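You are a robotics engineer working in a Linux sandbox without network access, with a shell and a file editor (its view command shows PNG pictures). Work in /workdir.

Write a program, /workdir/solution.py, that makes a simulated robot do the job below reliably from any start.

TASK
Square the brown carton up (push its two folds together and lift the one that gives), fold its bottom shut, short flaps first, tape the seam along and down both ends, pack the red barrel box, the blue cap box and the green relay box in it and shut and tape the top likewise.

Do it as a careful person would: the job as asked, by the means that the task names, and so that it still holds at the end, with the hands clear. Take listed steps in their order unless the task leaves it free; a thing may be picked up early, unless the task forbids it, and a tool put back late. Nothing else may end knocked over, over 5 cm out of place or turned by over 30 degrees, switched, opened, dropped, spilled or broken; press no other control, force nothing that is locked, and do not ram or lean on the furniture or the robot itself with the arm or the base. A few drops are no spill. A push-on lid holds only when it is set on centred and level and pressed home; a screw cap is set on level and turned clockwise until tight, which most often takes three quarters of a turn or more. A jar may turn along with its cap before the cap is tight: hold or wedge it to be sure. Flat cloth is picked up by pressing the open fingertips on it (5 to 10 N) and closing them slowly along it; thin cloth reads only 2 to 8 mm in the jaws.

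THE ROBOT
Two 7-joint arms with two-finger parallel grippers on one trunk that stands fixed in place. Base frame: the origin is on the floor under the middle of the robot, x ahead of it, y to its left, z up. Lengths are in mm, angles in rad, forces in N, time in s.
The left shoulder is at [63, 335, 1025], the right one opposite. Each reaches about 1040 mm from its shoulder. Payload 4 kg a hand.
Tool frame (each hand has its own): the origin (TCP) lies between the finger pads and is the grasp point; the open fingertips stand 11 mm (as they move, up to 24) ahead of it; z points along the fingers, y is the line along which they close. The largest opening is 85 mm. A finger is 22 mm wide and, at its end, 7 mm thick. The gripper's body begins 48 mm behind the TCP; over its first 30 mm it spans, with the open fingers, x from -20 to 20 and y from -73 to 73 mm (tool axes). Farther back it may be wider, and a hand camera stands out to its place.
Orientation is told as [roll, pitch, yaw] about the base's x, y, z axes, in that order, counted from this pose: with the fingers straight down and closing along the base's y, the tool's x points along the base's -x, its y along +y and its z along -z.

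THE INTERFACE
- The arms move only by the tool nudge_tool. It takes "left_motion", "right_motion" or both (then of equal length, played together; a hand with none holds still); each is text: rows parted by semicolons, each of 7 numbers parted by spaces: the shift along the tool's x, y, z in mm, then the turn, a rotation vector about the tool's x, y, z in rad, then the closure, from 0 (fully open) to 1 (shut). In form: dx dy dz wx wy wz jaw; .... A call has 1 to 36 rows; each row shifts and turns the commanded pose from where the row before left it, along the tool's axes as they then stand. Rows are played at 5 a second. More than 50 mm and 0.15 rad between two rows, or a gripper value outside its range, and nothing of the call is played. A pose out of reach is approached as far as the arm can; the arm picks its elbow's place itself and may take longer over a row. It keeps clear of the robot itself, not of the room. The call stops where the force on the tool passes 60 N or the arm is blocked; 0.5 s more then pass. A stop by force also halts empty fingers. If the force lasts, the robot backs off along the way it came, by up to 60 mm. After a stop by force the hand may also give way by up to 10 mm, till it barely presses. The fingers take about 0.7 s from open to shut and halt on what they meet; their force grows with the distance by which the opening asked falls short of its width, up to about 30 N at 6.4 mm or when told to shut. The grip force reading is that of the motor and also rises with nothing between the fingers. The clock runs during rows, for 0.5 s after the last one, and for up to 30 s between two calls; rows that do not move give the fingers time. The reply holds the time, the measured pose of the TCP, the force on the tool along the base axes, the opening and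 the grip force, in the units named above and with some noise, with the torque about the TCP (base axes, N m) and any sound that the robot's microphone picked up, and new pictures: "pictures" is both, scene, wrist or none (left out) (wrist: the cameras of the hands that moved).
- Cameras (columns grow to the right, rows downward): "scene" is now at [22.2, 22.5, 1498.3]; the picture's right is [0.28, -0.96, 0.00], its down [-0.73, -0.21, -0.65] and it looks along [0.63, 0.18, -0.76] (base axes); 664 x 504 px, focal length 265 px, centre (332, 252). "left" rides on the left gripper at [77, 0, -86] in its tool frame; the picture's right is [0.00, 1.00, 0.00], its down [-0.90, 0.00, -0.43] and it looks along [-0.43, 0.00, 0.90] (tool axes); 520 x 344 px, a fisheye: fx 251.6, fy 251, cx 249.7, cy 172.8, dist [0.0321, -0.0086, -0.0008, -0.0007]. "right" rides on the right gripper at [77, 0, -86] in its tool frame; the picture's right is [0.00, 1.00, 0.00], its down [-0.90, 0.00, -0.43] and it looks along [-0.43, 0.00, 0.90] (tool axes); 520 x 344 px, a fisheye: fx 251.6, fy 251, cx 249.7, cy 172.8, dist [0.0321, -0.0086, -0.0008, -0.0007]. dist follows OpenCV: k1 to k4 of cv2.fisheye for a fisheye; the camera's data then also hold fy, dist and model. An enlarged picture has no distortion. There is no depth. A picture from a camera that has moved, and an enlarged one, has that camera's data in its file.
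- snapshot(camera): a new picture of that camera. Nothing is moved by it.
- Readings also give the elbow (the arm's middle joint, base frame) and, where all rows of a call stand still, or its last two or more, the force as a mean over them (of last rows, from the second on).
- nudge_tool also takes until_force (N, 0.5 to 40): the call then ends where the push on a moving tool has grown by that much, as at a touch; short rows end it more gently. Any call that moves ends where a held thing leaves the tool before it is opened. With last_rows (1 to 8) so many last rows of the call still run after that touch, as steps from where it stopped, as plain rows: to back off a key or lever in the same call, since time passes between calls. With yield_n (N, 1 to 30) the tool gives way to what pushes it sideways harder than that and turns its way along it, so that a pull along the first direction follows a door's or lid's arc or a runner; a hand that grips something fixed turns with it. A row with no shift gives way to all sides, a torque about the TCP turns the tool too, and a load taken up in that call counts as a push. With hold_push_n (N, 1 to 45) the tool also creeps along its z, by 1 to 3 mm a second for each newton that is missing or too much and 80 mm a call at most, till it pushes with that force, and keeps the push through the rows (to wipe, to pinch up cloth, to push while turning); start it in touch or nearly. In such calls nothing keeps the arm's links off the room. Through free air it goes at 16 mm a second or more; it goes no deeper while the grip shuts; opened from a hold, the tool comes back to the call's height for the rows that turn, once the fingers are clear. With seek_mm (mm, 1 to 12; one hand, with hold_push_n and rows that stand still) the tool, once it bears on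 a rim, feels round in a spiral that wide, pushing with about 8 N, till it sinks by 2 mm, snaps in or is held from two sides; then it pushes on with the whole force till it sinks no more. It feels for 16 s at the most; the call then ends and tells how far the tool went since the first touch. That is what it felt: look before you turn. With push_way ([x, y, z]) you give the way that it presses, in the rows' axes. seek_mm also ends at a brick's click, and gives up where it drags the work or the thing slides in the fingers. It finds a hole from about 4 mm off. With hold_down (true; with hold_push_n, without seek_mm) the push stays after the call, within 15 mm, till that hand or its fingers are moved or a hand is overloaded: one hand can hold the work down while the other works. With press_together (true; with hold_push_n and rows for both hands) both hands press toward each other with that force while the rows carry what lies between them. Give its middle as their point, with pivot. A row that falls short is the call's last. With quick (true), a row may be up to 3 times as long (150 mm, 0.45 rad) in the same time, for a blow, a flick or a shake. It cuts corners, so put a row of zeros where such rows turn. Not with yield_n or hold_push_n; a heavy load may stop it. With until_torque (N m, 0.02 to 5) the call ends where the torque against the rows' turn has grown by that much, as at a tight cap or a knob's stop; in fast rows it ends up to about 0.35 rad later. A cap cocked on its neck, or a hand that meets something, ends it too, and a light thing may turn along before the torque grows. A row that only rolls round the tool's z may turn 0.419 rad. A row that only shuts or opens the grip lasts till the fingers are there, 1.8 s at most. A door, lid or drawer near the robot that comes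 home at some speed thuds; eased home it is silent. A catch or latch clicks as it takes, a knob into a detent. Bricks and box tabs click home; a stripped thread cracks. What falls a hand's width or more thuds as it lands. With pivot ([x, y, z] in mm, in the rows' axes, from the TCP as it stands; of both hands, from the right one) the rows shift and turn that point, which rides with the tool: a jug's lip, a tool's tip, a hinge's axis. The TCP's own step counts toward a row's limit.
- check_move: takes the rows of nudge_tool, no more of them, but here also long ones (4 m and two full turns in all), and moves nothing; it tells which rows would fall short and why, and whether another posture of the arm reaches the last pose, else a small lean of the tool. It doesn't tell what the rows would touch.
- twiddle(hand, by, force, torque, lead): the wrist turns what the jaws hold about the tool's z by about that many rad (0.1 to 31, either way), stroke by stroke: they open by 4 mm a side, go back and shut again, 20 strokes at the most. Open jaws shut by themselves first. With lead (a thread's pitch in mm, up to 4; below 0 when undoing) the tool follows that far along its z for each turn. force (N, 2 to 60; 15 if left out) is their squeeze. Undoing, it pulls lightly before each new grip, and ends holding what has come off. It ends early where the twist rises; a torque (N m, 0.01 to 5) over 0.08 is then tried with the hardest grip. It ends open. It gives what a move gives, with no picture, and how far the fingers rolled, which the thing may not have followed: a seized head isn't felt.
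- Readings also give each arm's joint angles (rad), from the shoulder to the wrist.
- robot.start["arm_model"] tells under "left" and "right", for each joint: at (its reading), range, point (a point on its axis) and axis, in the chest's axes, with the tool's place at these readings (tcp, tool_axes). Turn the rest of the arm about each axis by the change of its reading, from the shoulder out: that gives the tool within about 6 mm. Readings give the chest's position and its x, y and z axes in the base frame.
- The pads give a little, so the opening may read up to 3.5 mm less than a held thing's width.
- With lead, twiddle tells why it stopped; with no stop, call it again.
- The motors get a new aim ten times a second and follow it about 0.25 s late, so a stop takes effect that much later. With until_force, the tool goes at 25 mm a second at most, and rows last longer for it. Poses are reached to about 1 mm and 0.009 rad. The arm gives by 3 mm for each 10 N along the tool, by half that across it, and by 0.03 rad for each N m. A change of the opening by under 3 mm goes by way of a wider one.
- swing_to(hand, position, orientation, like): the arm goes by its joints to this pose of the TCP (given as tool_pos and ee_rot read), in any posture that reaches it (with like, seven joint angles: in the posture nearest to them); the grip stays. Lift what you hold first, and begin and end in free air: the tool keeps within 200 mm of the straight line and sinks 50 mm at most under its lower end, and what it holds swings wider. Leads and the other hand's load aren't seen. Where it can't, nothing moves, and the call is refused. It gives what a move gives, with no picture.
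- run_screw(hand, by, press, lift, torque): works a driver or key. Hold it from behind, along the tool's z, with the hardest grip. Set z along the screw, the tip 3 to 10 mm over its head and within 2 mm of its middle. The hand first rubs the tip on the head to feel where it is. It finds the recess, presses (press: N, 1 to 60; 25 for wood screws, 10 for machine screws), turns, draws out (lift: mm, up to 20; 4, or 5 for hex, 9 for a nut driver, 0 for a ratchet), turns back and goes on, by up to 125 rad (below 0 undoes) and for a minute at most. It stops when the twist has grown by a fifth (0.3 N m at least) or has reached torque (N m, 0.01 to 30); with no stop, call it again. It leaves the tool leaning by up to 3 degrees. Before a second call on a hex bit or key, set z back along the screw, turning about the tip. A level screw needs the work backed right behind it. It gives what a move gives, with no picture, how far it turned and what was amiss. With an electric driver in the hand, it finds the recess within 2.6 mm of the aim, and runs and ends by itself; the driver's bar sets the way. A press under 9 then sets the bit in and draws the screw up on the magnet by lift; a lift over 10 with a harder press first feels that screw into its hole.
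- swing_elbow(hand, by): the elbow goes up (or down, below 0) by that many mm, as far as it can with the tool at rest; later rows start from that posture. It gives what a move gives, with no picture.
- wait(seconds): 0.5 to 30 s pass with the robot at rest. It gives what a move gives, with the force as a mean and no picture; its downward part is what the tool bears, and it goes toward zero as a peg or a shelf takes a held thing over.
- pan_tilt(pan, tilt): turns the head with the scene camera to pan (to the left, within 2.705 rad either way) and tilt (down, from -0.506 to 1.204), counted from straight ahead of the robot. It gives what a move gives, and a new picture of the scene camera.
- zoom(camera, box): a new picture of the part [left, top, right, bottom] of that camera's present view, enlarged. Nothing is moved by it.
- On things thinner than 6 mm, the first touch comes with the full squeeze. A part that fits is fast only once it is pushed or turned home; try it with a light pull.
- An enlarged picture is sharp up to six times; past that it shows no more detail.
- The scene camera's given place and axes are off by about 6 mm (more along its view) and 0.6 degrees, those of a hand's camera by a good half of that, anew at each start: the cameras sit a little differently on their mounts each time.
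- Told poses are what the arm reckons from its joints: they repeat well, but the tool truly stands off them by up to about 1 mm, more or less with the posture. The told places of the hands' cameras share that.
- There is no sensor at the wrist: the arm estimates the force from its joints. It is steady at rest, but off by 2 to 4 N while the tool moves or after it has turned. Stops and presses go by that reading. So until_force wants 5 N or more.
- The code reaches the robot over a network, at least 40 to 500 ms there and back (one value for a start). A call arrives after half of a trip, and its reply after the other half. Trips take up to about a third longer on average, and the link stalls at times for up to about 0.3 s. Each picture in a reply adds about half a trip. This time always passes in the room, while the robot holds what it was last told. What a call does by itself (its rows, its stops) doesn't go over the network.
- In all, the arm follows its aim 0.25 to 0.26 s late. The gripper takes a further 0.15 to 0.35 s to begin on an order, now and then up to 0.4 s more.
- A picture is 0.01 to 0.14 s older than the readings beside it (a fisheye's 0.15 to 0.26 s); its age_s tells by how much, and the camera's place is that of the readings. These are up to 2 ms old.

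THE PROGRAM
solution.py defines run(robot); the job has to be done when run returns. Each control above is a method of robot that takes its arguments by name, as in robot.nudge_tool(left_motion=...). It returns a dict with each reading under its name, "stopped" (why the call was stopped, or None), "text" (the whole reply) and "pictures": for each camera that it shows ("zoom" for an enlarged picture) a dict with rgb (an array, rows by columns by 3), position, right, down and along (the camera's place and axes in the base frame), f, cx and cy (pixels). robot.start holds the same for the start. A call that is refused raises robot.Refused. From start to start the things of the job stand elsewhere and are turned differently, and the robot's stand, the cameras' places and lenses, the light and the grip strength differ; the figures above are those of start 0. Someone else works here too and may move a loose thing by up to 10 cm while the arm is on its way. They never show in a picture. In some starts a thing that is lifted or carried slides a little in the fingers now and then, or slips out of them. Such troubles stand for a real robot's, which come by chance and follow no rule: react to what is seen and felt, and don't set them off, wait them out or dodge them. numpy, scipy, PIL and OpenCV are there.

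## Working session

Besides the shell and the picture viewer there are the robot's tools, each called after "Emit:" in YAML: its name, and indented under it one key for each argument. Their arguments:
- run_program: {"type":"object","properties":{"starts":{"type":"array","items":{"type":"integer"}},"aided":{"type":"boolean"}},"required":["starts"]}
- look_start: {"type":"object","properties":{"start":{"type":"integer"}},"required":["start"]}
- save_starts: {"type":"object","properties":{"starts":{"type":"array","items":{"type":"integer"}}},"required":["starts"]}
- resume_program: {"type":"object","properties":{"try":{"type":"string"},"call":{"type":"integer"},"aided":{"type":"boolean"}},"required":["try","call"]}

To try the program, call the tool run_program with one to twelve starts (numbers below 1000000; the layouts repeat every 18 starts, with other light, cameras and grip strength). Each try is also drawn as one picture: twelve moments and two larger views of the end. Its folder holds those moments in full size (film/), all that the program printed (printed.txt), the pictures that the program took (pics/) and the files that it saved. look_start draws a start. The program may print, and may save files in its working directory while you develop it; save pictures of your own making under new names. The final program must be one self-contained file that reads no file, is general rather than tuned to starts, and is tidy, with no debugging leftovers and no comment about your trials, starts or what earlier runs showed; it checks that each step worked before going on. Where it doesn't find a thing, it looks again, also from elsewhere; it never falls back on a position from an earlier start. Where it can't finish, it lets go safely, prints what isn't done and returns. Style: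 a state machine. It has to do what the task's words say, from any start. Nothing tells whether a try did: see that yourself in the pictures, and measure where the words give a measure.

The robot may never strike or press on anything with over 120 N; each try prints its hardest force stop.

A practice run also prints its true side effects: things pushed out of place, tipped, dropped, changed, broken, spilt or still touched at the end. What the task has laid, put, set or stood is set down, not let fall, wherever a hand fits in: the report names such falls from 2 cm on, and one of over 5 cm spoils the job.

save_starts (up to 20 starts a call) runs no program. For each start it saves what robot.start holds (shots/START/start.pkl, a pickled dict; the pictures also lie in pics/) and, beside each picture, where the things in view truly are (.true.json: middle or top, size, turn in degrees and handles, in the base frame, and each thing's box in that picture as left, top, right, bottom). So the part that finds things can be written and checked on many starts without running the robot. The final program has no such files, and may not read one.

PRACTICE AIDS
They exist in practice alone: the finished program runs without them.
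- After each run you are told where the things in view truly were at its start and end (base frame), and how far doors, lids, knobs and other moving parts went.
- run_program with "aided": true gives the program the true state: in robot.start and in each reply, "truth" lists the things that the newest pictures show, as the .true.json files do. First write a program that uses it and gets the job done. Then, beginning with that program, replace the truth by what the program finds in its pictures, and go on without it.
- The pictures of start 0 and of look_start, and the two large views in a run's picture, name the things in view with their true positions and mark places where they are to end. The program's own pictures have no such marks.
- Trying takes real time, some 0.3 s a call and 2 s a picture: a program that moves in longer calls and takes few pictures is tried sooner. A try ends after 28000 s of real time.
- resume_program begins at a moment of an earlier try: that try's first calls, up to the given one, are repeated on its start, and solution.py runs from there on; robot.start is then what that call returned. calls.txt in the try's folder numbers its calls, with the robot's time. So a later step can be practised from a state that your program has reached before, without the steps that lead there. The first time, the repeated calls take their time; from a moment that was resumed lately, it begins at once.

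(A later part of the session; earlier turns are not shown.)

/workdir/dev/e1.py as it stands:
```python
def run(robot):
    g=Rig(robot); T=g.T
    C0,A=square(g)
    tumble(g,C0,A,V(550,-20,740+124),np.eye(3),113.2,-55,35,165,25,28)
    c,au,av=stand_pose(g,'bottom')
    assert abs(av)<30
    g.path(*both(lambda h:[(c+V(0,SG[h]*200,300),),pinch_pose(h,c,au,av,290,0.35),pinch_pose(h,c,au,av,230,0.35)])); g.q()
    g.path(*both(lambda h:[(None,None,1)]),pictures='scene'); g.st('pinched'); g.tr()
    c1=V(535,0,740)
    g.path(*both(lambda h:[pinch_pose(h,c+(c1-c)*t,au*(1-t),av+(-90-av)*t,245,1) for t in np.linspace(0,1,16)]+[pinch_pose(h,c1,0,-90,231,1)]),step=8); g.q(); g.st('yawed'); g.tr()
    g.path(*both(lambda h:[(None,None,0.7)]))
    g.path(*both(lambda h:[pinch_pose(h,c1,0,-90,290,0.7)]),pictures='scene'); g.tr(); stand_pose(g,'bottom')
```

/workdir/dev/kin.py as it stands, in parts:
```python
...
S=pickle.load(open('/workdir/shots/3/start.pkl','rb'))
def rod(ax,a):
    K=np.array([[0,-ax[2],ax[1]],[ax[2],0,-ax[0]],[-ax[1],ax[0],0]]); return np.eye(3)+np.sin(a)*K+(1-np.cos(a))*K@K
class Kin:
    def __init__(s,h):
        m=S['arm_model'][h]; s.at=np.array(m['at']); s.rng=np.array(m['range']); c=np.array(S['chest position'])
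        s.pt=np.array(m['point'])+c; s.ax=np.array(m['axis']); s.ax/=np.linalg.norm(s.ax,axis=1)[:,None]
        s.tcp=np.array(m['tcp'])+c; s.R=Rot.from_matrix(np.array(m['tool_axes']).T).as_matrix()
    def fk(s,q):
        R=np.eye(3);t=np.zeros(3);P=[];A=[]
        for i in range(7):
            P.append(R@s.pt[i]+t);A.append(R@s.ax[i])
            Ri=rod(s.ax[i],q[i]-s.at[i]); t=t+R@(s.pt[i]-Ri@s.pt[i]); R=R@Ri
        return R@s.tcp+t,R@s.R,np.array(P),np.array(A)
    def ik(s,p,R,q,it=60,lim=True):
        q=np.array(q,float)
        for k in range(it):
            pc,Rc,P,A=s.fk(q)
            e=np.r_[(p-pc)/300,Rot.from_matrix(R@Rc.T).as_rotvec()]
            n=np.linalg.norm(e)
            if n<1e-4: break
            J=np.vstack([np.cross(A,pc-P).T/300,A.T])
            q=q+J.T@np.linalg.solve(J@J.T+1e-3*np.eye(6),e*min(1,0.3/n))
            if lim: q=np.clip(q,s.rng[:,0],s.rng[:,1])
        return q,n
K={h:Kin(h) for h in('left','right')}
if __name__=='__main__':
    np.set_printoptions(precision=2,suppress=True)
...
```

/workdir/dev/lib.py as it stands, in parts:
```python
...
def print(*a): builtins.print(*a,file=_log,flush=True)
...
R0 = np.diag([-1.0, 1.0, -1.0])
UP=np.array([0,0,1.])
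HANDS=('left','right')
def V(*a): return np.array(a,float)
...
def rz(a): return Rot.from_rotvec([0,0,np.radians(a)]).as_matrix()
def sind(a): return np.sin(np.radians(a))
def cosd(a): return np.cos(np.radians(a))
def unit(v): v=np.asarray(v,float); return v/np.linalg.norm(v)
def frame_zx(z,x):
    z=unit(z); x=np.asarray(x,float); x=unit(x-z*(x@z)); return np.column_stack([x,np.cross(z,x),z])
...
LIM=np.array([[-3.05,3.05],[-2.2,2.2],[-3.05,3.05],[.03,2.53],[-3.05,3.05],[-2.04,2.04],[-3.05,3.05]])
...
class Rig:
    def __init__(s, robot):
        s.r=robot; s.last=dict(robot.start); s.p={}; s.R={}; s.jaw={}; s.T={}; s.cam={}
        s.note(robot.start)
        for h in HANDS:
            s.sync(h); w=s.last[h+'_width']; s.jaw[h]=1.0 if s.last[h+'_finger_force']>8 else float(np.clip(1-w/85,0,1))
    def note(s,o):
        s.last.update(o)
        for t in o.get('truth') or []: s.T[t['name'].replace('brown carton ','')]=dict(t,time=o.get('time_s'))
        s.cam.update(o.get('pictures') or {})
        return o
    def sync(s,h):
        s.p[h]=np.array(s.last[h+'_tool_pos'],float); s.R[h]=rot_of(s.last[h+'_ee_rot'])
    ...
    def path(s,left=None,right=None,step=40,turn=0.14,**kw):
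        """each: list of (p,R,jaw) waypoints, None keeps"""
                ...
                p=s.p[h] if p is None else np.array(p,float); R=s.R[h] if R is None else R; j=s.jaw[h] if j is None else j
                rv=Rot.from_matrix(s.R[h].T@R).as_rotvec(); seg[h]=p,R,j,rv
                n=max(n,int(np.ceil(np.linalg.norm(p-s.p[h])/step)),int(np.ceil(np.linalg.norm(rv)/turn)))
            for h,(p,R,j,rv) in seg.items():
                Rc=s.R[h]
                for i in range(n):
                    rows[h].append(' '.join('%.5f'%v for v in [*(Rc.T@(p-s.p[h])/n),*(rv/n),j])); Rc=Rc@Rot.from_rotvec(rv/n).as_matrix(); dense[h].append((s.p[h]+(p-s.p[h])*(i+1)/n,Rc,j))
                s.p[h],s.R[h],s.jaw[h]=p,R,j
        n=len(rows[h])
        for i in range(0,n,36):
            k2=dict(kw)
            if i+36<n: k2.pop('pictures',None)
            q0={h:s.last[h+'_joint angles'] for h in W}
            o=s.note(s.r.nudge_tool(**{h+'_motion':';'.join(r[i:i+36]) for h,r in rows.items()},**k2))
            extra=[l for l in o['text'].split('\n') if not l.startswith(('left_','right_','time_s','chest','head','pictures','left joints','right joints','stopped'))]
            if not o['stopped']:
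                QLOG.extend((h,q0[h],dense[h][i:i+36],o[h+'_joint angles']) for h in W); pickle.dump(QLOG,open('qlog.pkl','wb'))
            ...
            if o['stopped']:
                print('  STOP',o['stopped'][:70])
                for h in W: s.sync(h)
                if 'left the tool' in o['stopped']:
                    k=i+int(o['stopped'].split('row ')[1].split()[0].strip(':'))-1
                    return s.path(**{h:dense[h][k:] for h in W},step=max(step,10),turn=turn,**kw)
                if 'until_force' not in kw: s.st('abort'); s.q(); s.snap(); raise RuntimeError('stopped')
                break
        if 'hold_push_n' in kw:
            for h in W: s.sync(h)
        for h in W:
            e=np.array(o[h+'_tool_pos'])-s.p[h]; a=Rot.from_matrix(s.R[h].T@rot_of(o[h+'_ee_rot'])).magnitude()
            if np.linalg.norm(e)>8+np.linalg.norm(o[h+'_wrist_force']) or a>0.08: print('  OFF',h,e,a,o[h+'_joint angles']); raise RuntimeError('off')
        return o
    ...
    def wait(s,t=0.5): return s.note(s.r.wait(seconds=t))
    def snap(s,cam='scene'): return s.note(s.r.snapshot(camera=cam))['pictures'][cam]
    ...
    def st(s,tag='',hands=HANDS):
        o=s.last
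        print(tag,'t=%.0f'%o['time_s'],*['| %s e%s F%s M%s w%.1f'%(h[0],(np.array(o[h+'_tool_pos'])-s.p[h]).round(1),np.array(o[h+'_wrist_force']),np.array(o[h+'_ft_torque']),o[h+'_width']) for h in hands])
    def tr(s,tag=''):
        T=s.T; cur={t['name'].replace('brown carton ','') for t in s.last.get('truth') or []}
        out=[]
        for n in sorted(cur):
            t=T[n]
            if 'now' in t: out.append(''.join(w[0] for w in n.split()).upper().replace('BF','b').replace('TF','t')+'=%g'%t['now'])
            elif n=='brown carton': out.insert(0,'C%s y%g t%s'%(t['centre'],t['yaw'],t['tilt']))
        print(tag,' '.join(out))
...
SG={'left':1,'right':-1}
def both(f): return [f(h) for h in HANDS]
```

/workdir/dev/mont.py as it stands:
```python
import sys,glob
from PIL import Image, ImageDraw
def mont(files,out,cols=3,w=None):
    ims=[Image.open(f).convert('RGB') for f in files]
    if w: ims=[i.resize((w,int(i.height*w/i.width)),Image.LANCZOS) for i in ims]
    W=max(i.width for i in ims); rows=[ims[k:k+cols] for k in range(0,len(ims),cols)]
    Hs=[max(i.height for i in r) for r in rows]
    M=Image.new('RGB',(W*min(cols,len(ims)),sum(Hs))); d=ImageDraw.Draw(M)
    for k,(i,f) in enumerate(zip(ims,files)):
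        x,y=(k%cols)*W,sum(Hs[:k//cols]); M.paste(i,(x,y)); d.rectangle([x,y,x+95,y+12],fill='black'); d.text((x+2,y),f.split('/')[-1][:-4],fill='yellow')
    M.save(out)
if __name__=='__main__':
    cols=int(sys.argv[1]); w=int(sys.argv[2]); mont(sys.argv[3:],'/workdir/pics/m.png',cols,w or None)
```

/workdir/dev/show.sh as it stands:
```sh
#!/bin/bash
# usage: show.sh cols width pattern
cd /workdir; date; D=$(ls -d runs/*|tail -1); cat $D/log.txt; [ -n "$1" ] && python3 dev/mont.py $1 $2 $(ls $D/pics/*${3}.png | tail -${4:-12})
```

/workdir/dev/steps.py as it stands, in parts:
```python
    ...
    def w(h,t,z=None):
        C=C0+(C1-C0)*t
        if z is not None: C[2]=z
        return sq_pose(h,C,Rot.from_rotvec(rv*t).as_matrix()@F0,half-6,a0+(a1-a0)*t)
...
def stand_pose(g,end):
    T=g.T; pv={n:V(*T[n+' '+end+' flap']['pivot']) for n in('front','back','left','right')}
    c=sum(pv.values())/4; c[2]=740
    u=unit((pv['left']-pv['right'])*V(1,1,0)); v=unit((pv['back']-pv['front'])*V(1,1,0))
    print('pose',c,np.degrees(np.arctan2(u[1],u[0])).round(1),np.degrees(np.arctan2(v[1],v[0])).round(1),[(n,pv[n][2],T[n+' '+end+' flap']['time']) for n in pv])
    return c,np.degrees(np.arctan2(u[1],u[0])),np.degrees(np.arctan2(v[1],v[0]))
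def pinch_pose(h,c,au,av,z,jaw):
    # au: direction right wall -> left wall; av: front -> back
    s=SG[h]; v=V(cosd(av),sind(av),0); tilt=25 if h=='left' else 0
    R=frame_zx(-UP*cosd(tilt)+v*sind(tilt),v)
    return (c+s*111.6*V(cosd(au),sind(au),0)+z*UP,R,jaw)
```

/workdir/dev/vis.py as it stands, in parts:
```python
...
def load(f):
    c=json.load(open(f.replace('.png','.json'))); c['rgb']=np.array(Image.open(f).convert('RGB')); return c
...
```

```bash
cd /workdir
python3 - <<'E'
s=open('dev/lib.py').read()
s=s.replace("QLOG=[]\n",'''def rod(ax,a):
    K=np.array([[0,-ax[2],ax[1]],[ax[2],0,-ax[0]],[-ax[1],ax[0],0]]); return np.eye(3)+np.sin(a)*K+(1-np.cos(a))*K@K
class Kin:
    def __init__(s,S,h):
        m=S['arm_model'][h]; s.h=h; s.at=np.array(m['at']); c=np.array(S['chest position'])
        s.pt=np.array(m['point'])+c; s.ax=np.array(m['axis']); s.ax/=np.linalg.norm(s.ax,axis=1)[:,None]
        s.tcp=np.array(m['tcp'])+c; s.R=Rot.from_matrix(np.array(m['tool_axes']).T).as_matrix()
    def fk(s,q):
        R=np.eye(3);t=np.zeros(3);P=[];A=[]
        for i in range(7):
            P.append(R@s.pt[i]+t);A.append(R@s.ax[i])
            Ri=rod(s.ax[i],q[i]-s.at[i]); t=t+R@(s.pt[i]-Ri@s.pt[i]); R=R@Ri
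        return R@s.tcp+t,R@s.R,np.array(P),np.array(A)
    def ik(s,p,R,q):
        q=np.array(q,float)
        for k in range(30):
            pc,Rc,P,A=s.fk(q)
            e=np.r_[(p-pc)/300,Rot.from_matrix(R@Rc.T).as_rotvec()]; n=np.linalg.norm(e)
            if n<1e-3: break
            J=np.vstack([np.cross(A,pc-P).T/300,A.T])
            q=np.clip(q+J.T@np.linalg.solve(J@J.T+1e-3*np.eye(6),e*min(1,0.3/n)),LIM[:,0],LIM[:,1])
        return q,n
    def swivel(s,q):
        P=s.fk(q)[2]; u=unit(P[5]-P[1]); up=unit(UP-u*u[2]); e=P[3]-P[1]
        return np.degrees(np.arctan2(SG[s.h]*np.cross(up,u)@e,up@e))
''')
a=s.index("        n=len(rows[h])"); b=s.index("        if 'hold_push_n' in kw:")
s=s[:a]+'''        n=len(rows[h]); i=0
        while i<n:
            e=min(n,i+36); lift=[]
            for h in W:
                q=s.last[h+'_joint angles']
                for k in range(i,e):
                    q,err=s.K[h].ik(*dense[h][k][:2],q)
                    if err>0.02: print('UNREACHABLE',h,k,n,q,dense[h][k][0]); raise RuntimeError('reach')
                    if s.K[h].swivel(q)>s.swmax[h] and k>i: e=k; lift=[h]; break
            k2=dict(kw)
            if e<n: k2.pop('pictures',None)
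            o=s.note(s.r.nudge_tool(**{h+'_motion':';'.join(r[i:e]) for h,r in rows.items()},**k2))
            extra=[l for l in o['text'].split('\\n') if not l.startswith(('left_','right_','time_s','chest','head','pictures','left joints','right joints','stopped'))]
            if extra: print('  !',extra)
            if o['stopped']:
                print('  STOP',o['stopped'][:70])
                for h in W: s.sync(h)
                if 'left the tool' in o['stopped']:
                    k=i+int(o['stopped'].split('row ')[1].split()[0].strip(':'))-1
                    return s.path(**{h:dense[h][k:] for h in W},step=max(step,10),turn=turn,**kw)
                if 'until_force' not in kw: s.st('abort'); s.q(); s.snap(); raise RuntimeError('stopped')
                break
            i=e
            if lift:
                for h in W:
                    a0=s.K[h].swivel(s.last[h+'_joint angles'])
                    if h in lift or a0>0.6*s.swmax[h]:
                        p0=np.array(o[h+'_tool_pos']); o=s.note(s.r.swing_elbow(hand=h,by=150)); print('  elbow',h,round(a0),'->',round(s.K[h].swivel(o[h+'_joint angles'])),np.array(o[h+'_tool_pos'])-p0)
'''+s[b:]
s=s.replace("        s.note(robot.start)\n","        s.note(robot.start); s.swmax=dict(left=15,right=25)\n        s.K={h:Kin(dict(s.last,arm_model=robot.start.get('arm_model') or ARM),h) for h in HANDS}\n")
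import pickle
s+="ARM="+repr(pickle.load(open('shots/2/start.pkl','rb'))['arm_model'])+"\n"
open('dev/lib.py','w').write(s)
s=open('dev/steps.py').read().replace(",-55)",",-45)"); open('dev/steps.py','w').write(s)
s=open('dev/e1.py').read().replace("-55,35","-45,45"); open('dev/e1.py','w').write(s)
E
cat dev/lib.py dev/steps.py dev/e1.py > solution.py; python3 - <<'E'
import pickle
S=pickle.load(open('/workdir/shots/2/start.pkl','rb'))
print(S['arm_model']['left']['point'],S['left_elbow'])
E
```

```text
[[60.0, 330.0, -128.4], [62.9, 334.5, 0.0], [153.3, 284.4, 183.3], [242.8, 223.7, 363.9], [407.9, 332.2, 297.1], [490.6, 389.8, 264.6], [490.8, 389.8, 97.1]] [243.0, 223.9, 1389.0]
```

Emit:
run_program:
  starts: [2]
  aided: true

```text
start 2: the program ran to its end; ended at 86 s after 33 calls; force stops 0; side effects: none; picture: runs/015_start2/film.png
truly, at the start (base frame, mm): brown carton middle [609.0, 67.0, 742.0], turned -90.0 degrees; red barrel box middle [492.0, 369.0, 755.0], turned 170.0 degrees; brown carton inside top [566.0, 67.0, 818.0], turned -90.0 degrees; blue cap box middle [788.0, 323.0, 758.0], turned -32.0 degrees; green relay box middle [647.0, 330.0, 756.0], turned 145.0 degrees; brown carton back bottom flap middle [521.0, -83.0, 751.0], turned to 0.0 degrees (shut 90.0, open 0.0); brown carton back wall middle [607.0, -83.0, 751.0], turned to 178.0 degrees (shut 90.0, open 0.0); brown carton back top flap middle [694.0, -84.0, 751.0], turned to 0.0 degrees (shut 90.0, open 0.0); brown carton front bottom flap middle [522.0, 67.0, 742.0], turned to 0.0 degrees (shut 90.0, open 0.0); brown carton left bottom flap middle [526.0, 102.0, 748.0], turned to 0.0 degrees (shut 90.0, open 0.0); brown carton left wall middle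 [609.0, 102.0, 748.0], turned to 2.0 degrees (shut 90.0, open 0.0); brown carton front top flap middle [695.0, 66.0, 742.0], turned to 0.0 degrees (shut 90.0, open 0.0); brown carton left top flap middle [691.0, 101.0, 748.0], turned to 0.0 degrees (shut 90.0, open 0.0); red tape gun middle [609.0, -331.0, 769.0], turned 10.0 degrees; leaflet middle [919.0, 10.0, 873.0], turned -90.0 degrees
truly, at the end (base frame, mm): brown carton middle [545.0, 67.0, 864.0], turned -172.0 degrees; red barrel box middle [492.0, 369.0, 755.0], turned 170.0 degrees; brown carton inside top [556.0, -9.0, 906.0], turned -172.0 degrees; blue cap box middle [788.0, 323.0, 758.0], turned -32.0 degrees; green relay box middle [647.0, 330.0, 756.0], turned 145.0 degrees; brown carton left bottom flap middle [645.0, 7.0, 946.0], turned to -0.4 degrees (shut 90.0, open 0.0); brown carton right bottom flap middle [424.0, -24.0, 946.0], turned to 0.1 degrees (shut 90.0, open 0.0); brown carton front bottom flap middle [545.0, 67.0, 950.0], turned to 0.3 degrees (shut 90.0, open 0.0); brown carton back bottom flap middle [524.0, -85.0, 950.0], turned to -0.0 degrees (shut 90.0, open 0.0); brown carton left wall middle [645.0, 7.0, 864.0], turned to 73.6 degrees (shut 90.0, open 0.0); brown carton right wall middle [424.0, -24.0, 864.0], turned to 73.6 degrees (shut 90.0, open 0.0); brown carton back wall middle [524.0, -85.0, 864.0], turned to 106.4 degrees (shut 90.0, open 0.0); brown carton left top flap middle [645.0, 7.0, 782.0], turned to 0.0 degrees (shut 90.0, open 0.0); brown carton right top flap middle [424.0, -24.0, 782.0], turned to 0.0 degrees (shut 90.0, open 0.0); brown carton front top flap middle [545.0, 67.0, 778.0], turned to 1.1 degrees (shut 90.0, open 0.0); brown carton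 back top flap middle [524.0, -84.0, 778.0], turned to 0.5 degrees (shut 90.0, open 0.0)
truly, parts that move: brown carton back bottom flap turns from 90 (shut) to 0 (open) degrees: 0 at the start, 0 to 0 on the way, -0 at the end; brown carton back wall turns from 90 (shut) to 0 (open) degrees: 178 at the start, 72.9 to 178 on the way, 106.4 at the end; brown carton back top flap turns from 90 (shut) to 0 (open) degrees: 0 at the start, 0 to 0.5 on the way, 0.5 at the end; brown carton front bottom flap turns from 90 (shut) to 0 (open) degrees: 0 at the start, 0 to 0.3 on the way, 0.3 at the end; brown carton left bottom flap turns from 90 (shut) to 0 (open) degrees: 0 at the start, -0.4 to 0 on the way, -0.4 at the end; brown carton left wall turns from 90 (shut) to 0 (open) degrees: 2 at the start, 2 to 107.1 on the way, 73.6 at the end; brown carton front top flap turns from 90 (shut) to 0 (open) degrees: 0 at the start, 0 to 2.8 on the way, 1.1 at the end; brown carton left top flap turns from 90 (shut) to 0 (open) degrees: 0 at the start, 0 to 0 on the way, 0 at the end
```

```bash
cd /workdir; dev/show.sh 3 480 scene 6
```

```text
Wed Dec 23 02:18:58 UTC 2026
arc C[608.0, -10.0, 748.0] y-90 t3 Bb=0 Bt=0 BW=85.2 Fb=0 Ft=0 Lb=0 Lt=0 LW=94.8
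  elbow right 29 -> 1 [0.3 0.4 0.4]
r C[605.0, -11.0, 747.0] y-92 t3 Bb=0 Bt=0 BW=88.4 Fb=0.1 Ft=0 Lb=0 Lt=0 LW=91.6
 t=32 | l e[-0.3 -0.1 -0.2] F[ 3.  -0.3  0.2] M[ 0.14  0.15 -0.61] w55.2 | r e[ 0.  -1.   0.4] F[-2.9 -1.   0.1] M[ 0.41 -0.6  -0.5 ] w70.4
  elbow left 15 -> 8 [ 0.  -0.8 -0.7]
  elbow left 14 -> 7 [ 0.5 -0.1  0. ]
  elbow left 16 -> 11 [-0.6  0.4 -0.7]
  elbow left 22 -> 10 [ 0.   0.4 -0.5]
  elbow left 16 -> 11 [-1.1 -0.5 -1.2]
l C[596.0, 9.0, 793.0] y-85 t25 Bb=0 Bt=0 BW=85.5 Fb=0.3 Ft=0 Lb=0 Lt=0 LW=94.5 Rb=-0 RW=94.5
 t=46 | l e[-0.4  0.   0.2] F[2.8 0.8 3.1] M[ 0.23  0.32 -0.53] w70.4 | r e[-0.2 -0.4  0.2] F[-2.6 -2.  -1.3] M[ 0.62 -0.42 -0.28] w70.4
 q [-0.1  0.9 -0.1  2.  -2.   0.9  0.8] [-0.1  0.9 -0.   2.  -1.9  1.   0.7] elb [397.0, 385.9, 1271.0] [397.0, -375.0, 1272.9]
squeezed t=48 | l e[0.2 0.2 0.2] F[2.3 3.1 0.9] M[ 0.    0.25 -0.41] w70.4 | r e[-0.5 -1.   0.5] F[-3.3 -1.2 -0.9] M[ 0.37 -0.46 -0.44] w70.4
 C[595.0, -5.0, 792.0] y-86 t26 Bb=0 Bt=0 BW=72.9 Fb=0.3 Ft=0 Lb=0 Lt=0 LW=107.1 Rb=-0 RW=107.1
turned t=53 | l e[ 0.2 -0.7 -0.3] F[3.1 1.2 2.5] M[ 0.3  -0.31 -0.61] w70.7 | r e[ 0.8 -1.3 -0.1] F[-2.2 -3.6  0.8] M[ 0.11 -0.32 -0.62] w70.4
 C[517.0, -14.0, 864.0] y-108 t60 Bb=0 Bt=0 BW=74.6 Fb=0.3 Ft=2.8 Lb=0 Lt=0 LW=105.4 Rb=-0 Rt=-0 RW=105.4
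 q [ 0.   1.1  0.   1.1 -0.9  1.7 -1.7] [-0.   1.1  0.1  1.  -0.9  1.8 -1.6] elb [441.1, 334.0, 1203.1] [441.9, -344.1, 1201.0]
over C[527.0, 15.0, 880.0] y-137 t64 Bb=0 Bt=0 BW=74.8 Fb=0.3 Ft=1.3 Lb=0 Lt=0 LW=105.2 Rb=-0 Rt=0 RW=105.2
 t=56 | l e[ 0.2  0.4 -0.4] F[4.6 3.2 1.1] M[-0.12 -0.04 -0.48] w70.7 | r e[ 0.  -0.6  0.3] F[-3.3 -3.  -1. ] M[ 0.38 -0.22 -0.49] w70.4
back C[518.0, -13.0, 879.0] y-109 t63 Bb=0 Bt=0 BW=74.7 Fb=0.3 Ft=1.3 Lb=0 Lt=0 LW=105.3 Rb=-0 Rt=0 RW=105.3
down t=60 | l e[-0.1 -0.2 -0.3] F[3.5 2.9 3.6] M[ 0.39 -0.19 -0.53] w70.7 | r e[-0.2 -0.6 -0.6] F[-3.6 -3.   0.7] M[-0.02 -0.41 -0.75] w70.4
free C[557.0, -7.0, 864.0] y-102 t90 Bb=-0 BW=107.6 Fb=0.3 Ft=1.2 Lb=0 Lt=0 LW=72.4 Rb=-0 Rt=0 RW=72.4
pose [624.25 -44.25 740.  ] 78.1 -28.7 [('front', np.float64(912.0), 64.1), ('back', np.float64(912.0), 64.1), ('left', np.float64(908.0), 64.1), ('right', np.float64(908.0), 64.1)]
 q [ 0.3  0.6 -0.1  1.4  0.   0.7  0.1] [ 0.4  0.7  0.2  1.1 -0.1  1.3 -0.7] elb [277.0, 258.9, 1377.9] [306.1, -230.1, 1351.2]
pinched t=71 | l e[ 0.  -0.8 -0.3] F[3.8 0.8 4.8] M[-0.19  0.67 -0.43] w3.7 | r e[ 0.1 -0.2 -0.5] F[-2.3  1.   0.6] M[ 0.38 -0.58 -0.23] w3.7
 C[556.0, -8.0, 864.0] y-101 t90 Bb=-0 Bt=0.5 BW=107.6 Fb=0.3 Ft=1.2 Lb=-0.1 Lt=0 LW=72.4 Rb=0 Rt=0 RW=72.4
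  elbow left 14 -> 4 [ 0.  -0.2  0.3]
 q [ 0.2  0.9 -0.3  0.9 -0.2  1.2  1.2] [ 1.   0.5  0.4  1.5 -0.2  1.2 -2.1] elb [368.9, 268.0, 1302.9] [176.0, -159.9, 1392.1]
yawed t=84 | l e[-0.1 -1.1 -0.3] F[ 4.3 -1.2  0.8] M[ 0.14  0.26 -0.42] w3.7 | r e[-0.9 -0.7 -0.5] F[-1.9  0.  -0.8] M[ 0.12 -0.25 -0.33] w3.7
 C[534.0, 77.0, 865.0] y-179 t90 Bb=-0 Bt=0.5 BW=90.4 Fb=0.3 Ft=1.2 Lb=-0.2 Lt=0 LW=89.6 Rb=0 Rt=0 RW=89.6
 C[545.0, 67.0, 864.0] y-172 t90 Bb=-0 Bt=0.5 BW=106.4 Fb=0.3 Ft=1.1 Lb=-0.4 Lt=0 LW=73.6 Rb=0.1 Rt=0 RW=73.6
pose [534.5   -8.75 740.  ] 8.0 -97.9 [('front', np.float64(912.0), 85.9), ('back', np.float64(912.0), 85.9), ('left', np.float64(908.0), 85.9), ('right', np.float64(908.0), 85.9)]
```

View /workdir/pics/m.png

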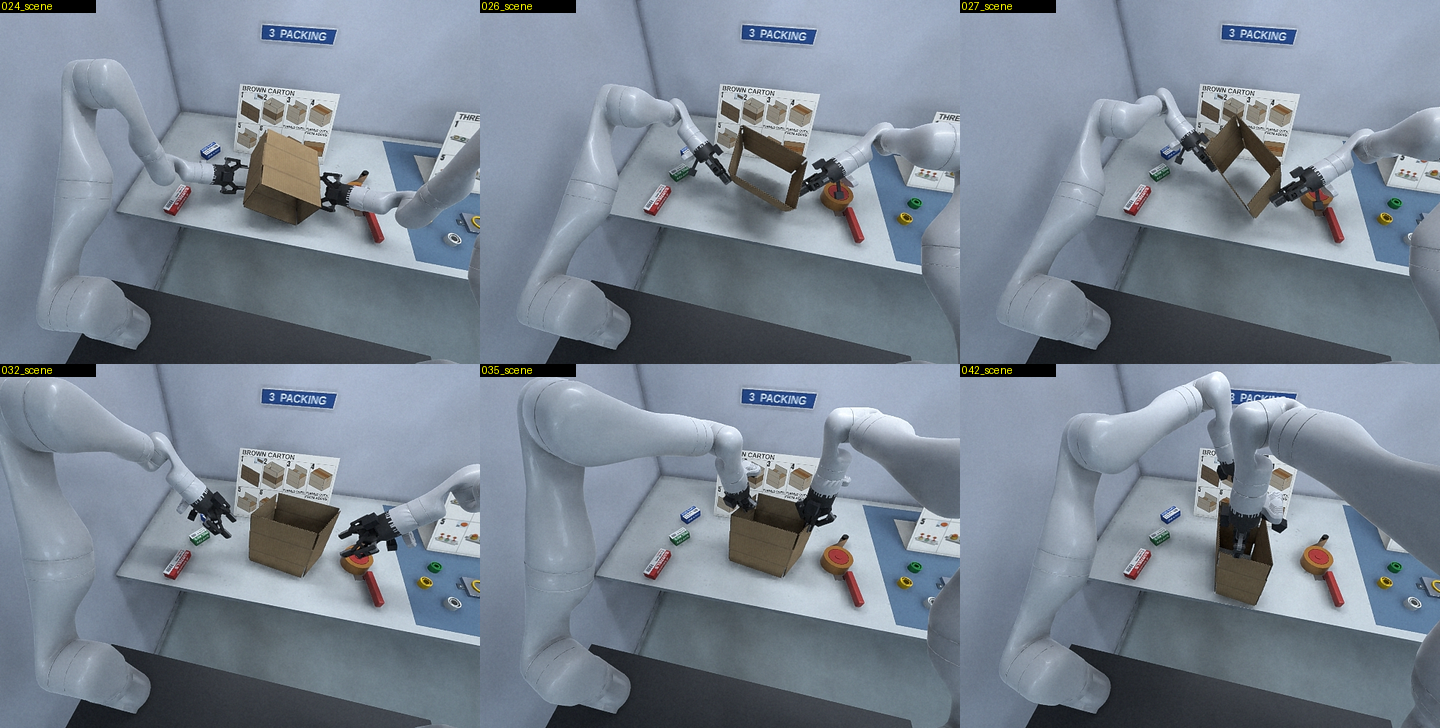

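```bash
cd /workdir
cut -c1-100 runs/015_start2/calls.txt | tail -9
cat >> dev/steps.py <<'E'
def fold_pose(Hn,d,th,r,lean,off=0,cam=None):
    f=UP*cosd(th)+d*sind(th); n=UP*sind(th)-d*cosd(th)
    R=frame_zx(-UP*cosd(lean)+d*sind(lean),-d if cam is None else cam)
    return (Hn+r*f+n*(1.6+off+11*abs(cosd(th+lean)))-R[:,2]*24,R,1)
def fold_pair(g,c,half,z,r,lean,end,pics='scene'):
    P=lambda h,th,off=0: fold_pose(c+V(0,SG[h]*half,z),V(0,-SG[h],0),th,r,lean,off)
    up=lambda w,dz:(w[0]+dz*UP,)+w[1:]
    g.path(*both(lambda h:[up(P(h,0,25),70),P(h,0,25)]))
    g.path(*both(lambda h:[P(h,th) for th in np.linspace(0,end,10)]),step=8,pictures=pics); g.st('folded'); g.tr()
    g.path(*both(lambda h:[P(h,th) for th in np.linspace(end,end-45,6)]+[up(P(h,end-45),110)]),pictures=pics); g.tr('released')
def long_pinch(h,c,yaw,z,jaw):
    A=rz(yaw); return (c+A@V(-SG[h]*76.6,SG[h]*70,z),A@rz(-90)@R0,jaw)
E
cat > dev/e1.py <<'E'
def run(robot):
    g=Rig(robot); T=g.T; g.snap()
    c,au,av=stand_pose(g,'bottom')
    c1=V(535,-20,740)
    g.path(*both(lambda h:[pinch_pose(h,c+(c1-c)*t,au+(60-au)*t,av+(6-av)*t,245,1) for t in np.linspace(0,1,8)]),step=15); g.st('over'); g.tr()
    g.path(*both(lambda h:[pinch_pose(h,c1,60+30*t,6-6*t,245,1) for t in np.linspace(0,1,6)]+[pinch_pose(h,c1,90,0,231,1)]),step=15); g.st('back'); g.tr()
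    g.path(*both(lambda h:[(None,None,0.7)]))
    g.path(*both(lambda h:[pinch_pose(h,c1,90,0,290,0.7)]),pictures='scene'); g.tr(); c,au,av=stand_pose(g,'bottom')
    fold_pair(g,c,111.6,168,38,10,125)
    c,au,av=stand_pose(g,'bottom')
    g.path([(None,),long_pinch('left',c,au-90,290,.5),long_pinch('left',c,au-90,230,.5)],[(c+V(60,-140,300),rz(180)@R0),long_pinch('right',c,au-90,290,.5),long_pinch('right',c,au-90,230,.5)])
    g.path(*both(lambda h:[(None,None,1)]),pictures='scene'); g.st('pinched'); g.tr(); g.q()
    c1=V(535,0,740)
    g.path(*both(lambda h:[long_pinch(h,c+(c1-c)*t,(au-90)*(1-t)-90*t,245,1) for t in np.linspace(0,1,16)]+[long_pinch(h,c1,-90,231,1)]),step=15); g.q(); g.st('yawed'); g.tr()
    g.path(*both(lambda h:[(None,None,0.7)]))
    g.path(*both(lambda h:[long_pinch(h,c1,-90,290,0.7)]),pictures='scene'); g.tr(); c,au,av=stand_pose(g,'bottom')
    fold_pair(g,c,76.6,172,45,30,90)
    stand_pose(g,'bottom')
E
cat dev/lib.py dev/steps.py dev/e1.py > solution.py
```

```text
25 62.1 s nudge_tool
26 64.1 s nudge_tool
27 69.6 s nudge_tool
28 71.4 s nudge_tool
29 76.6 s nudge_tool
30 78.1 s swing_elbow
31 83.5 s nudge_tool
32 84.8 s nudge_tool
33 85.9 s nudge_tool
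```

Emit:
resume_program:
  try: "015_start2"
  call: 28
  aided: true

```text
start 2: the program crashed; ended at 118 s after 16 calls; force stops 0; side effects: w carton back bottom is still touched; w carton front bottom is still touched; picture: runs/016_start2/film.png
truly, at the start (base frame, mm): brown carton middle [609.0, 67.0, 742.0], turned -90.0 degrees; red barrel box middle [492.0, 369.0, 755.0], turned 170.0 degrees; brown carton inside top [566.0, 67.0, 818.0], turned -90.0 degrees; blue cap box middle [788.0, 323.0, 758.0], turned -32.0 degrees; green relay box middle [647.0, 330.0, 756.0], turned 145.0 degrees; brown carton back bottom flap middle [521.0, -83.0, 751.0], turned to 0.0 degrees (shut 90.0, open 0.0); brown carton back wall middle [607.0, -83.0, 751.0], turned to 178.0 degrees (shut 90.0, open 0.0); brown carton back top flap middle [694.0, -84.0, 751.0], turned to 0.0 degrees (shut 90.0, open 0.0); brown carton front bottom flap middle [522.0, 67.0, 742.0], turned to 0.0 degrees (shut 90.0, open 0.0); brown carton left bottom flap middle [526.0, 102.0, 748.0], turned to 0.0 degrees (shut 90.0, open 0.0); brown carton left wall middle [609.0, 102.0, 748.0], turned to 2.0 degrees (shut 90.0, open 0.0); brown carton front top flap middle [695.0, 66.0, 742.0], turned to 0.0 degrees (shut 90.0, open 0.0); brown carton left top flap middle [691.0, 101.0, 748.0], turned to 0.0 degrees (shut 90.0, open 0.0); red tape gun middle [609.0, -331.0, 769.0], turned 10.0 degrees; leaflet middle [919.0, 10.0, 873.0], turned -90.0 degrees
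truly, at the end (base frame, mm): brown carton middle [547.0, 67.0, 864.0], turned 179.0 degrees; red barrel box middle [492.0, 369.0, 755.0], turned 170.0 degrees; brown carton inside top [545.0, -10.0, 906.0], turned 179.0 degrees; blue cap box middle [788.0, 323.0, 758.0], turned -32.0 degrees; green relay box middle [647.0, 330.0, 756.0], turned 145.0 degrees; brown carton front bottom flap middle [547.0, 65.0, 950.0], turned to 2.4 degrees (shut 90.0, open 0.0); brown carton back bottom flap middle [540.0, -85.0, 950.0], turned to 2.4 degrees (shut 90.0, open 0.0); brown carton back wall middle [539.0, -87.0, 864.0], turned to 91.7 degrees (shut 90.0, open 0.0); brown carton left bottom flap middle [621.0, -10.0, 926.0], turned to 61.9 degrees (shut 90.0, open 0.0); brown carton right bottom flap middle [465.0, -9.0, 926.0], turned to 62.2 degrees (shut 90.0, open 0.0); brown carton back top flap middle [539.0, -87.0, 778.0], turned to -0.0 degrees (shut 90.0, open 0.0); brown carton left wall middle [655.0, -12.0, 864.0], turned to 88.3 degrees (shut 90.0, open 0.0); brown carton right wall middle [431.0, -8.0, 864.0], turned to 88.3 degrees (shut 90.0, open 0.0); brown carton front top flap middle [547.0, 67.0, 778.0], turned to 0.1 degrees (shut 90.0, open 0.0); brown carton left top flap middle [655.0, -12.0, 782.0], turned to 0.0 degrees (shut 90.0, open 0.0); brown carton right top flap middle [431.0, -8.0, 782.0], turned to 0.0 degrees (shut 90.0, open 0.0)
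truly, parts that move: brown carton back bottom flap turns from 90 (shut) to 0 (open) degrees: 0 at the start, -1.4 to 2.4 on the way, 2.4 at the end; brown carton back wall turns from 90 (shut) to 0 (open) degrees: 178 at the start, 54.3 to 178 on the way, 91.7 at the end; brown carton back top flap turns from 90 (shut) to 0 (open) degrees: 0 at the start, 0 to 0.6 on the way, -0 at the end; brown carton front bottom flap turns from 90 (shut) to 0 (open) degrees: 0 at the start, -1.5 to 2.4 on the way, 2.4 at the end; brown carton left bottom flap turns from 90 (shut) to 0 (open) degrees: 0 at the start, -0.4 to 118 on the way, 61.9 at the end; brown carton left wall turns from 90 (shut) to 0 (open) degrees: 2 at the start, 2 to 125.7 on the way, 88.3 at the end; brown carton front top flap turns from 90 (shut) to 0 (open) degrees: 0 at the start, 0 to 2.8 on the way, 0.1 at the end; brown carton left top flap turns from 90 (shut) to 0 (open) degrees: 0 at the start, 0 to 0 on the way, 0 at the end
Traceback (most recent call last):
  File "solution.py", line 239, in run
    fold_pair(g,c,76.6,172,45,30,90)
    ~~~~~~~~~^^^^^^^^^^^^^^^^^^^^^^^
  File "solution.py", line 219, in fold_pair
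    g.path(*both(lambda h:[P(h,th) for th in np.linspace(0,end,10)]),step=8,pictures=pics); g.st('folded'); g.tr()
    ~~~~~~^^^^^^^^^^^^^^^^^^^^^^^^^^^^^^^^^^^^^^^^^^^^^^^^^^^^^^^^^^^^^^^^^^^^^^^^^^^^^^^^
  File "solution.py", line 119, in path
    if 'until_force' not in kw: s.st('abort'); s.q(); s.snap(); raise RuntimeError('stopped')
                                                                ^^^^^^^^^^^^^^^^^^^^^^^^^^^^^
RuntimeError: stopped
```

```bash
cd /workdir; dev/show.sh 3 480 scene 6
```

```text
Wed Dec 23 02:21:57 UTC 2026
pose [623.5 -44.5 740. ] 78.4 -28.4 [('front', np.float64(912.0), None), ('back', np.float64(912.0), None), ('left', np.float64(908.0), None), ('right', np.float64(908.0), None)]
over t=76 | l e[-0.5  0.1  0.5] F[2.6 2.2 1.5] M[-0.41  0.36 -0.38] w3.7 | r e[ 0.  -0.7 -0.2] F[-3.8  2.   0.1] M[ 0.05 -0.85 -0.37] w3.7
 C[458.0, -27.0, 879.0] y-120 t90 Bb=-0 Bt=0.5 BW=54.3 Fb=0.3 Ft=1.2 Lb=0.1 Lt=0 LW=125.7 Rb=0.2 Rt=0 RW=125.7
back t=78 | l e[-0.1 -0.9  0.1] F[2.  1.8 3.1] M[-0.35  0.06 -0.25] w3.7 | r e[-0.6 -0.8 -0.6] F[-3.3  0.7  0.7] M[ 0.14 -0.42 -0.25] w3.7
 C[457.0, -21.0, 865.0] y-90 t90 Bb=-0 Bt=0.5 BW=90.3 Fb=0.3 Ft=1.2 Lb=-0.2 Lt=0 LW=89.7 Rb=0.3 Rt=0 RW=89.7
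 C[458.0, -17.0, 864.0] y-88 t90 Bb=-0 Bt=0.5 BW=95.4 Fb=0.3 Ft=0.9 Lb=-0.4 Lt=0 LW=84.6 Rb=0.1 RW=84.6
pose [534.5  -21.25 740.  ] 92.3 -3.0 [('front', np.float64(912.0), 80.7), ('back', np.float64(912.0), 80.7), ('left', np.float64(908.0), 80.7), ('right', np.float64(908.0), 80.7)]
folded t=90 | l e[ 0.7 -2.1  3.4] F[ 3.  -0.6  8.6] M[-0.1   0.16 -0.23] w0.0 | r e[0.3 2.  2.6] F[-4.5  0.7  5.7] M[ 0.11 -0.64 -0.33] w0.0
 C[459.0, -20.0, 864.0] y-89 t90 Bb=-1.4 Bt=0.5 BW=92.4 Fb=-1.5 Ft=1.1 Lb=118 Lt=0 LW=87.5 Rb=118.5
released C[459.0, -19.0, 864.0] y-89 t90 Bb=-1.4 Bt=0.6 BW=93.2 Fb=-1.5 Ft=1 Lb=61.8 Lt=0 LW=86.8 Rb=68.4
pose [536.   -21.75 740.  ] 91.0 -1.9 [('front', np.float64(912.0), 92.6), ('back', np.float64(912.0), 92.6), ('left', np.float64(908.0), 92.6), ('right', np.float64(908.0), 92.6)]
pinched t=102 | l e[-0.7 -0.3 -0.2] F[2.5 0.3 1.8] M[-0.12  0.08 -0.08] w3.7 | r e[-0.   0.3  0.5] F[-2.8  2.8  1. ] M[-0.07 -0.46 -0.14] w3.7
 C[459.0, -19.0, 864.0] y-89 t90 Bb=-0.2 Bt=0.6 BW=92.8 Fb=-0.2 Ft=1 Lb=61.7 Lt=0 LW=87.2 Rb=68.3
 q [ 0.9  0.5  0.5  1.5 -0.2  1.2 -2. ] [ 0.3  0.8 -0.2  0.9  0.2  1.4  1.1] elb [190.0, 170.1, 1390.9] [343.1, -244.2, 1324.0]
 q [ 0.5  0.8  0.1  1.  -0.1  1.4 -0.4] [ 0.6  0.5  0.1  1.5 -0.   1.2 -0.5] elb [321.0, 201.9, 1329.1] [217.1, -226.9, 1402.1]
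yawed t=106 | l e[-0.4  0.1 -0.3] F[4.4 2.7 3.3] M[-0.53  0.61 -0.22] w3.7 | r e[ 0.3 -0.3  0.1] F[-4.2  0.6  0. ] M[ 0.26 -1.05 -0.28] w3.7
 C[539.0, 77.0, 865.0] y-180 t90 Bb=-0.2 Bt=0.6 BW=93 Fb=-0.1 Ft=1 Lb=61.7 Lt=0 LW=87 Rb=62.1
 C[540.0, 76.0, 864.0] y180 t90 Bb=-0.2 Bt=0.6 BW=92.9 Fb=-0 Ft=1 Lb=61.7 Lt=0 LW=87.1 Rb=62.1 Rt=0 RW=87.1
pose [536.5  -0.5 740. ] -0.3 -92.6 [('front', np.float64(912.0), 108.3), ('back', np.float64(912.0), 108.3), ('left', np.float64(908.0), 108.3), ('right', np.float64(908.0), 108.3)]
  ! ['stops so far: 1']
  STOP stopped in row 19 (right hand): the arm was blocked; the commanded pos
abort t=117 | l e[0. 0. 0.] F[3.2 2.1 2.2] M[ 0.06  0.39 -0.34] w0.0 | r e[0. 0. 0.] F[-2.4 -3.9  0.7] M[ 0.39 -0.4  -0.3 ] w0.0
 q [ 0.4  0.5  0.3  1.6 -0.7  1.  -1.4] [ 0.4  0.6  0.3  1.6 -0.6  1.1 -1.4] elb [266.8, 252.0, 1383.0] [265.8, -247.1, 1382.0]
```

View /workdir/pics/m.png

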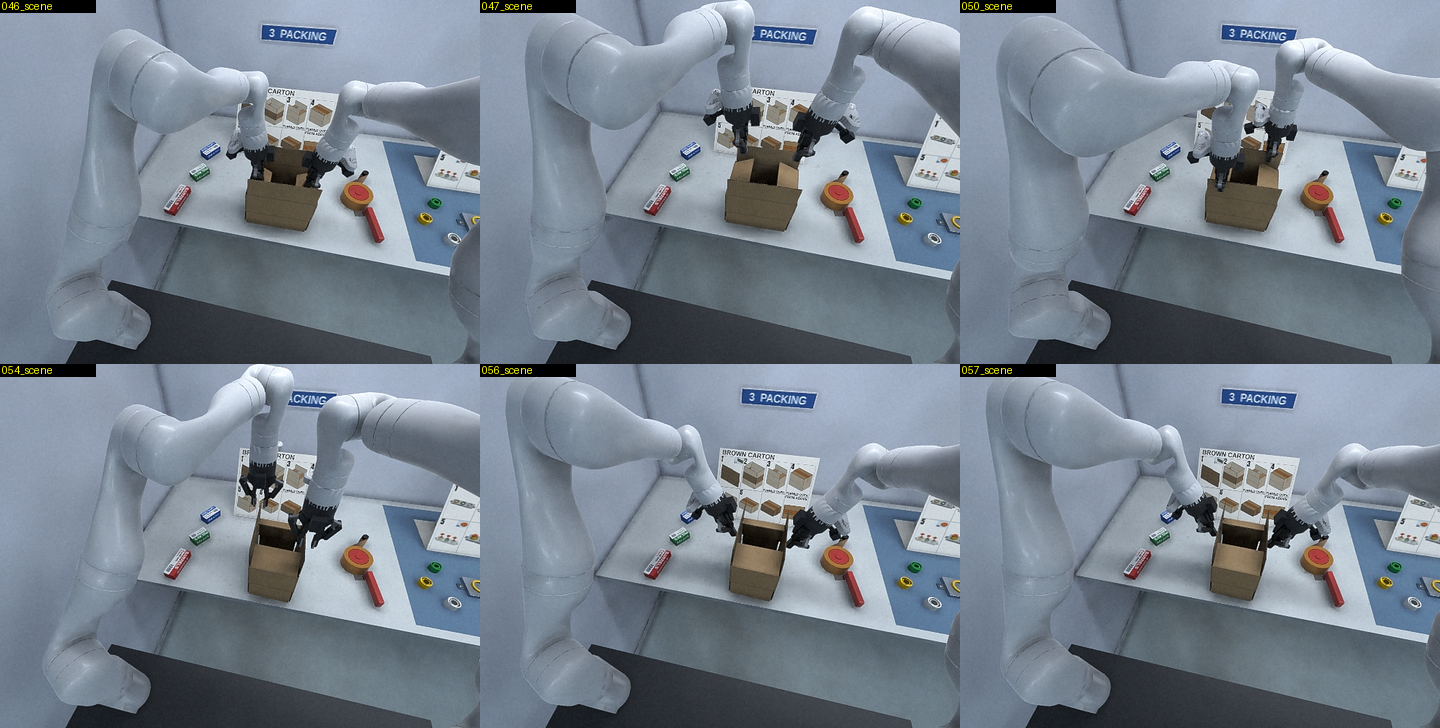

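```bash
cd /workdir
cut -c1-100 runs/016_start2/calls.txt | tail -17 | tr '\n' ';'
cat > dev/e1.py <<'E'
def run(robot):
    g=Rig(robot); T=g.T; g.snap()
    c,au,av=stand_pose(g,'bottom')
    P=lambda h,th,off=0: fold_pose(c+V(0,SG[h]*111.6,168),V(0,-SG[h],0),th,38,10,off)
    up=lambda w,dz:(w[0]+dz*UP,)+w[1:]
    g.path(*both(lambda h:[up(P(h,0,25),70),P(h,0,25),P(h,0),P(h,20),P(h,40)]))
    for dw in (0,0,0,4,10,30):
        g.path(*both(lambda h:[P(h,th) for th in np.linspace(40,123,6)])); g.st('folded'); g.tr()
        if dw: g.wait(dw)
        g.path(*both(lambda h:[P(h,th) for th in np.linspace(123,40,12)])); g.tr('released %d'%dw)
    for k in range(2): g.wait(15); g.tr('later')
    g.snap()
E
cat dev/lib.py dev/steps.py dev/e1.py > solution.py
```

```text
28 71.4 s nudge_tool;29 71.8 s snapshot;30 76.1 s nudge_tool;31 78.3 s nudge_tool;32 79.6 s nudge_tool;33 80.7 s nudge_tool;34 85.2 s nudge_tool;35 89.8 s nudge_tool;36 92.6 s nudge_tool;37 99.4 s nudge_tool;38 101.5 s nudge_tool;39 105.8 s nudge_tool;40 107.1 s nudge_tool;41 108.3 s nudge_tool;42 112.0 s nudge_tool;43 117.0 s nudge_tool;44 117.3 s snapshot;
```

Emit:
resume_program:
  try: "016_start2"
  call: 33
  aided: true

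```text
start 2: the program ran to its end; ended at 194 s after 20 calls; force stops 0; side effects: none; picture: runs/017_start2/film.png
truly, at the start (base frame, mm): brown carton middle [609.0, 67.0, 742.0], turned -90.0 degrees; red barrel box middle [492.0, 369.0, 755.0], turned 170.0 degrees; brown carton inside top [566.0, 67.0, 818.0], turned -90.0 degrees; blue cap box middle [788.0, 323.0, 758.0], turned -32.0 degrees; green relay box middle [647.0, 330.0, 756.0], turned 145.0 degrees; brown carton back bottom flap middle [521.0, -83.0, 751.0], turned to 0.0 degrees (shut 90.0, open 0.0); brown carton back wall middle [607.0, -83.0, 751.0], turned to 178.0 degrees (shut 90.0, open 0.0); brown carton back top flap middle [694.0, -84.0, 751.0], turned to 0.0 degrees (shut 90.0, open 0.0); brown carton front bottom flap middle [522.0, 67.0, 742.0], turned to 0.0 degrees (shut 90.0, open 0.0); brown carton left bottom flap middle [526.0, 102.0, 748.0], turned to 0.0 degrees (shut 90.0, open 0.0); brown carton left wall middle [609.0, 102.0, 748.0], turned to 2.0 degrees (shut 90.0, open 0.0); brown carton front top flap middle [695.0, 66.0, 742.0], turned to 0.0 degrees (shut 90.0, open 0.0); brown carton left top flap middle [691.0, 101.0, 748.0], turned to 0.0 degrees (shut 90.0, open 0.0); red tape gun middle [609.0, -331.0, 769.0], turned 10.0 degrees; leaflet middle [919.0, 10.0, 873.0], turned -90.0 degrees
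truly, at the end (base frame, mm): brown carton middle [460.0, -19.0, 864.0], turned -89.0 degrees; red barrel box middle [492.0, 369.0, 755.0], turned 170.0 degrees; brown carton inside top [536.0, -17.0, 906.0], turned -89.0 degrees; blue cap box middle [788.0, 323.0, 758.0], turned -32.0 degrees; green relay box middle [647.0, 330.0, 756.0], turned 145.0 degrees; brown carton left bottom flap middle [533.0, 55.0, 921.0], turned to 70.9 degrees (shut 90.0, open 0.0); brown carton right bottom flap middle [540.0, -96.0, 919.0], turned to 73.7 degrees (shut 90.0, open 0.0); brown carton right wall middle [539.0, -133.0, 864.0], turned to 87.0 degrees (shut 90.0, open 0.0); brown carton left wall middle [534.0, 91.0, 864.0], turned to 87.0 degrees (shut 90.0, open 0.0); brown carton front bottom flap middle [459.0, -19.0, 950.0], turned to -1.4 degrees (shut 90.0, open 0.0); brown carton back bottom flap middle [614.0, -23.0, 950.0], turned to -1.4 degrees (shut 90.0, open 0.0); brown carton back wall middle [613.0, -23.0, 864.0], turned to 93.0 degrees (shut 90.0, open 0.0); brown carton right top flap middle [539.0, -133.0, 782.0], turned to 0.0 degrees (shut 90.0, open 0.0); brown carton front top flap middle [460.0, -19.0, 778.0], turned to 0.8 degrees (shut 90.0, open 0.0); brown carton back top flap middle [613.0, -23.0, 778.0], turned to 0.5 degrees (shut 90.0, open 0.0); red tape gun middle [609.0, -331.0, 769.0], turned 10.0 degrees
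truly, parts that move: brown carton back bottom flap turns from 90 (shut) to 0 (open) degrees: 0 at the start, -3.2 to 0 on the way, -1.4 at the end; brown carton back wall turns from 90 (shut) to 0 (open) degrees: 178 at the start, 54.3 to 178 on the way, 93 at the end; brown carton back top flap turns from 90 (shut) to 0 (open) degrees: 0 at the start, 0 to 0.9 on the way, 0.5 at the end; brown carton front bottom flap turns from 90 (shut) to 0 (open) degrees: 0 at the start, -3.1 to 0.3 on the way, -1.4 at the end; brown carton left bottom flap turns from 90 (shut) to 0 (open) degrees: 0 at the start, -0.4 to 118.2 on the way, 70.9 at the end; brown carton left wall turns from 90 (shut) to 0 (open) degrees: 2 at the start, 2 to 125.7 on the way, 87 at the end; brown carton front top flap turns from 90 (shut) to 0 (open) degrees: 0 at the start, 0 to 1.3 on the way, 0.8 at the end; brown carton left top flap turns from 90 (shut) to 0 (open) degrees: 0 at the start, 0 to 0 on the way, 0 at the end
```

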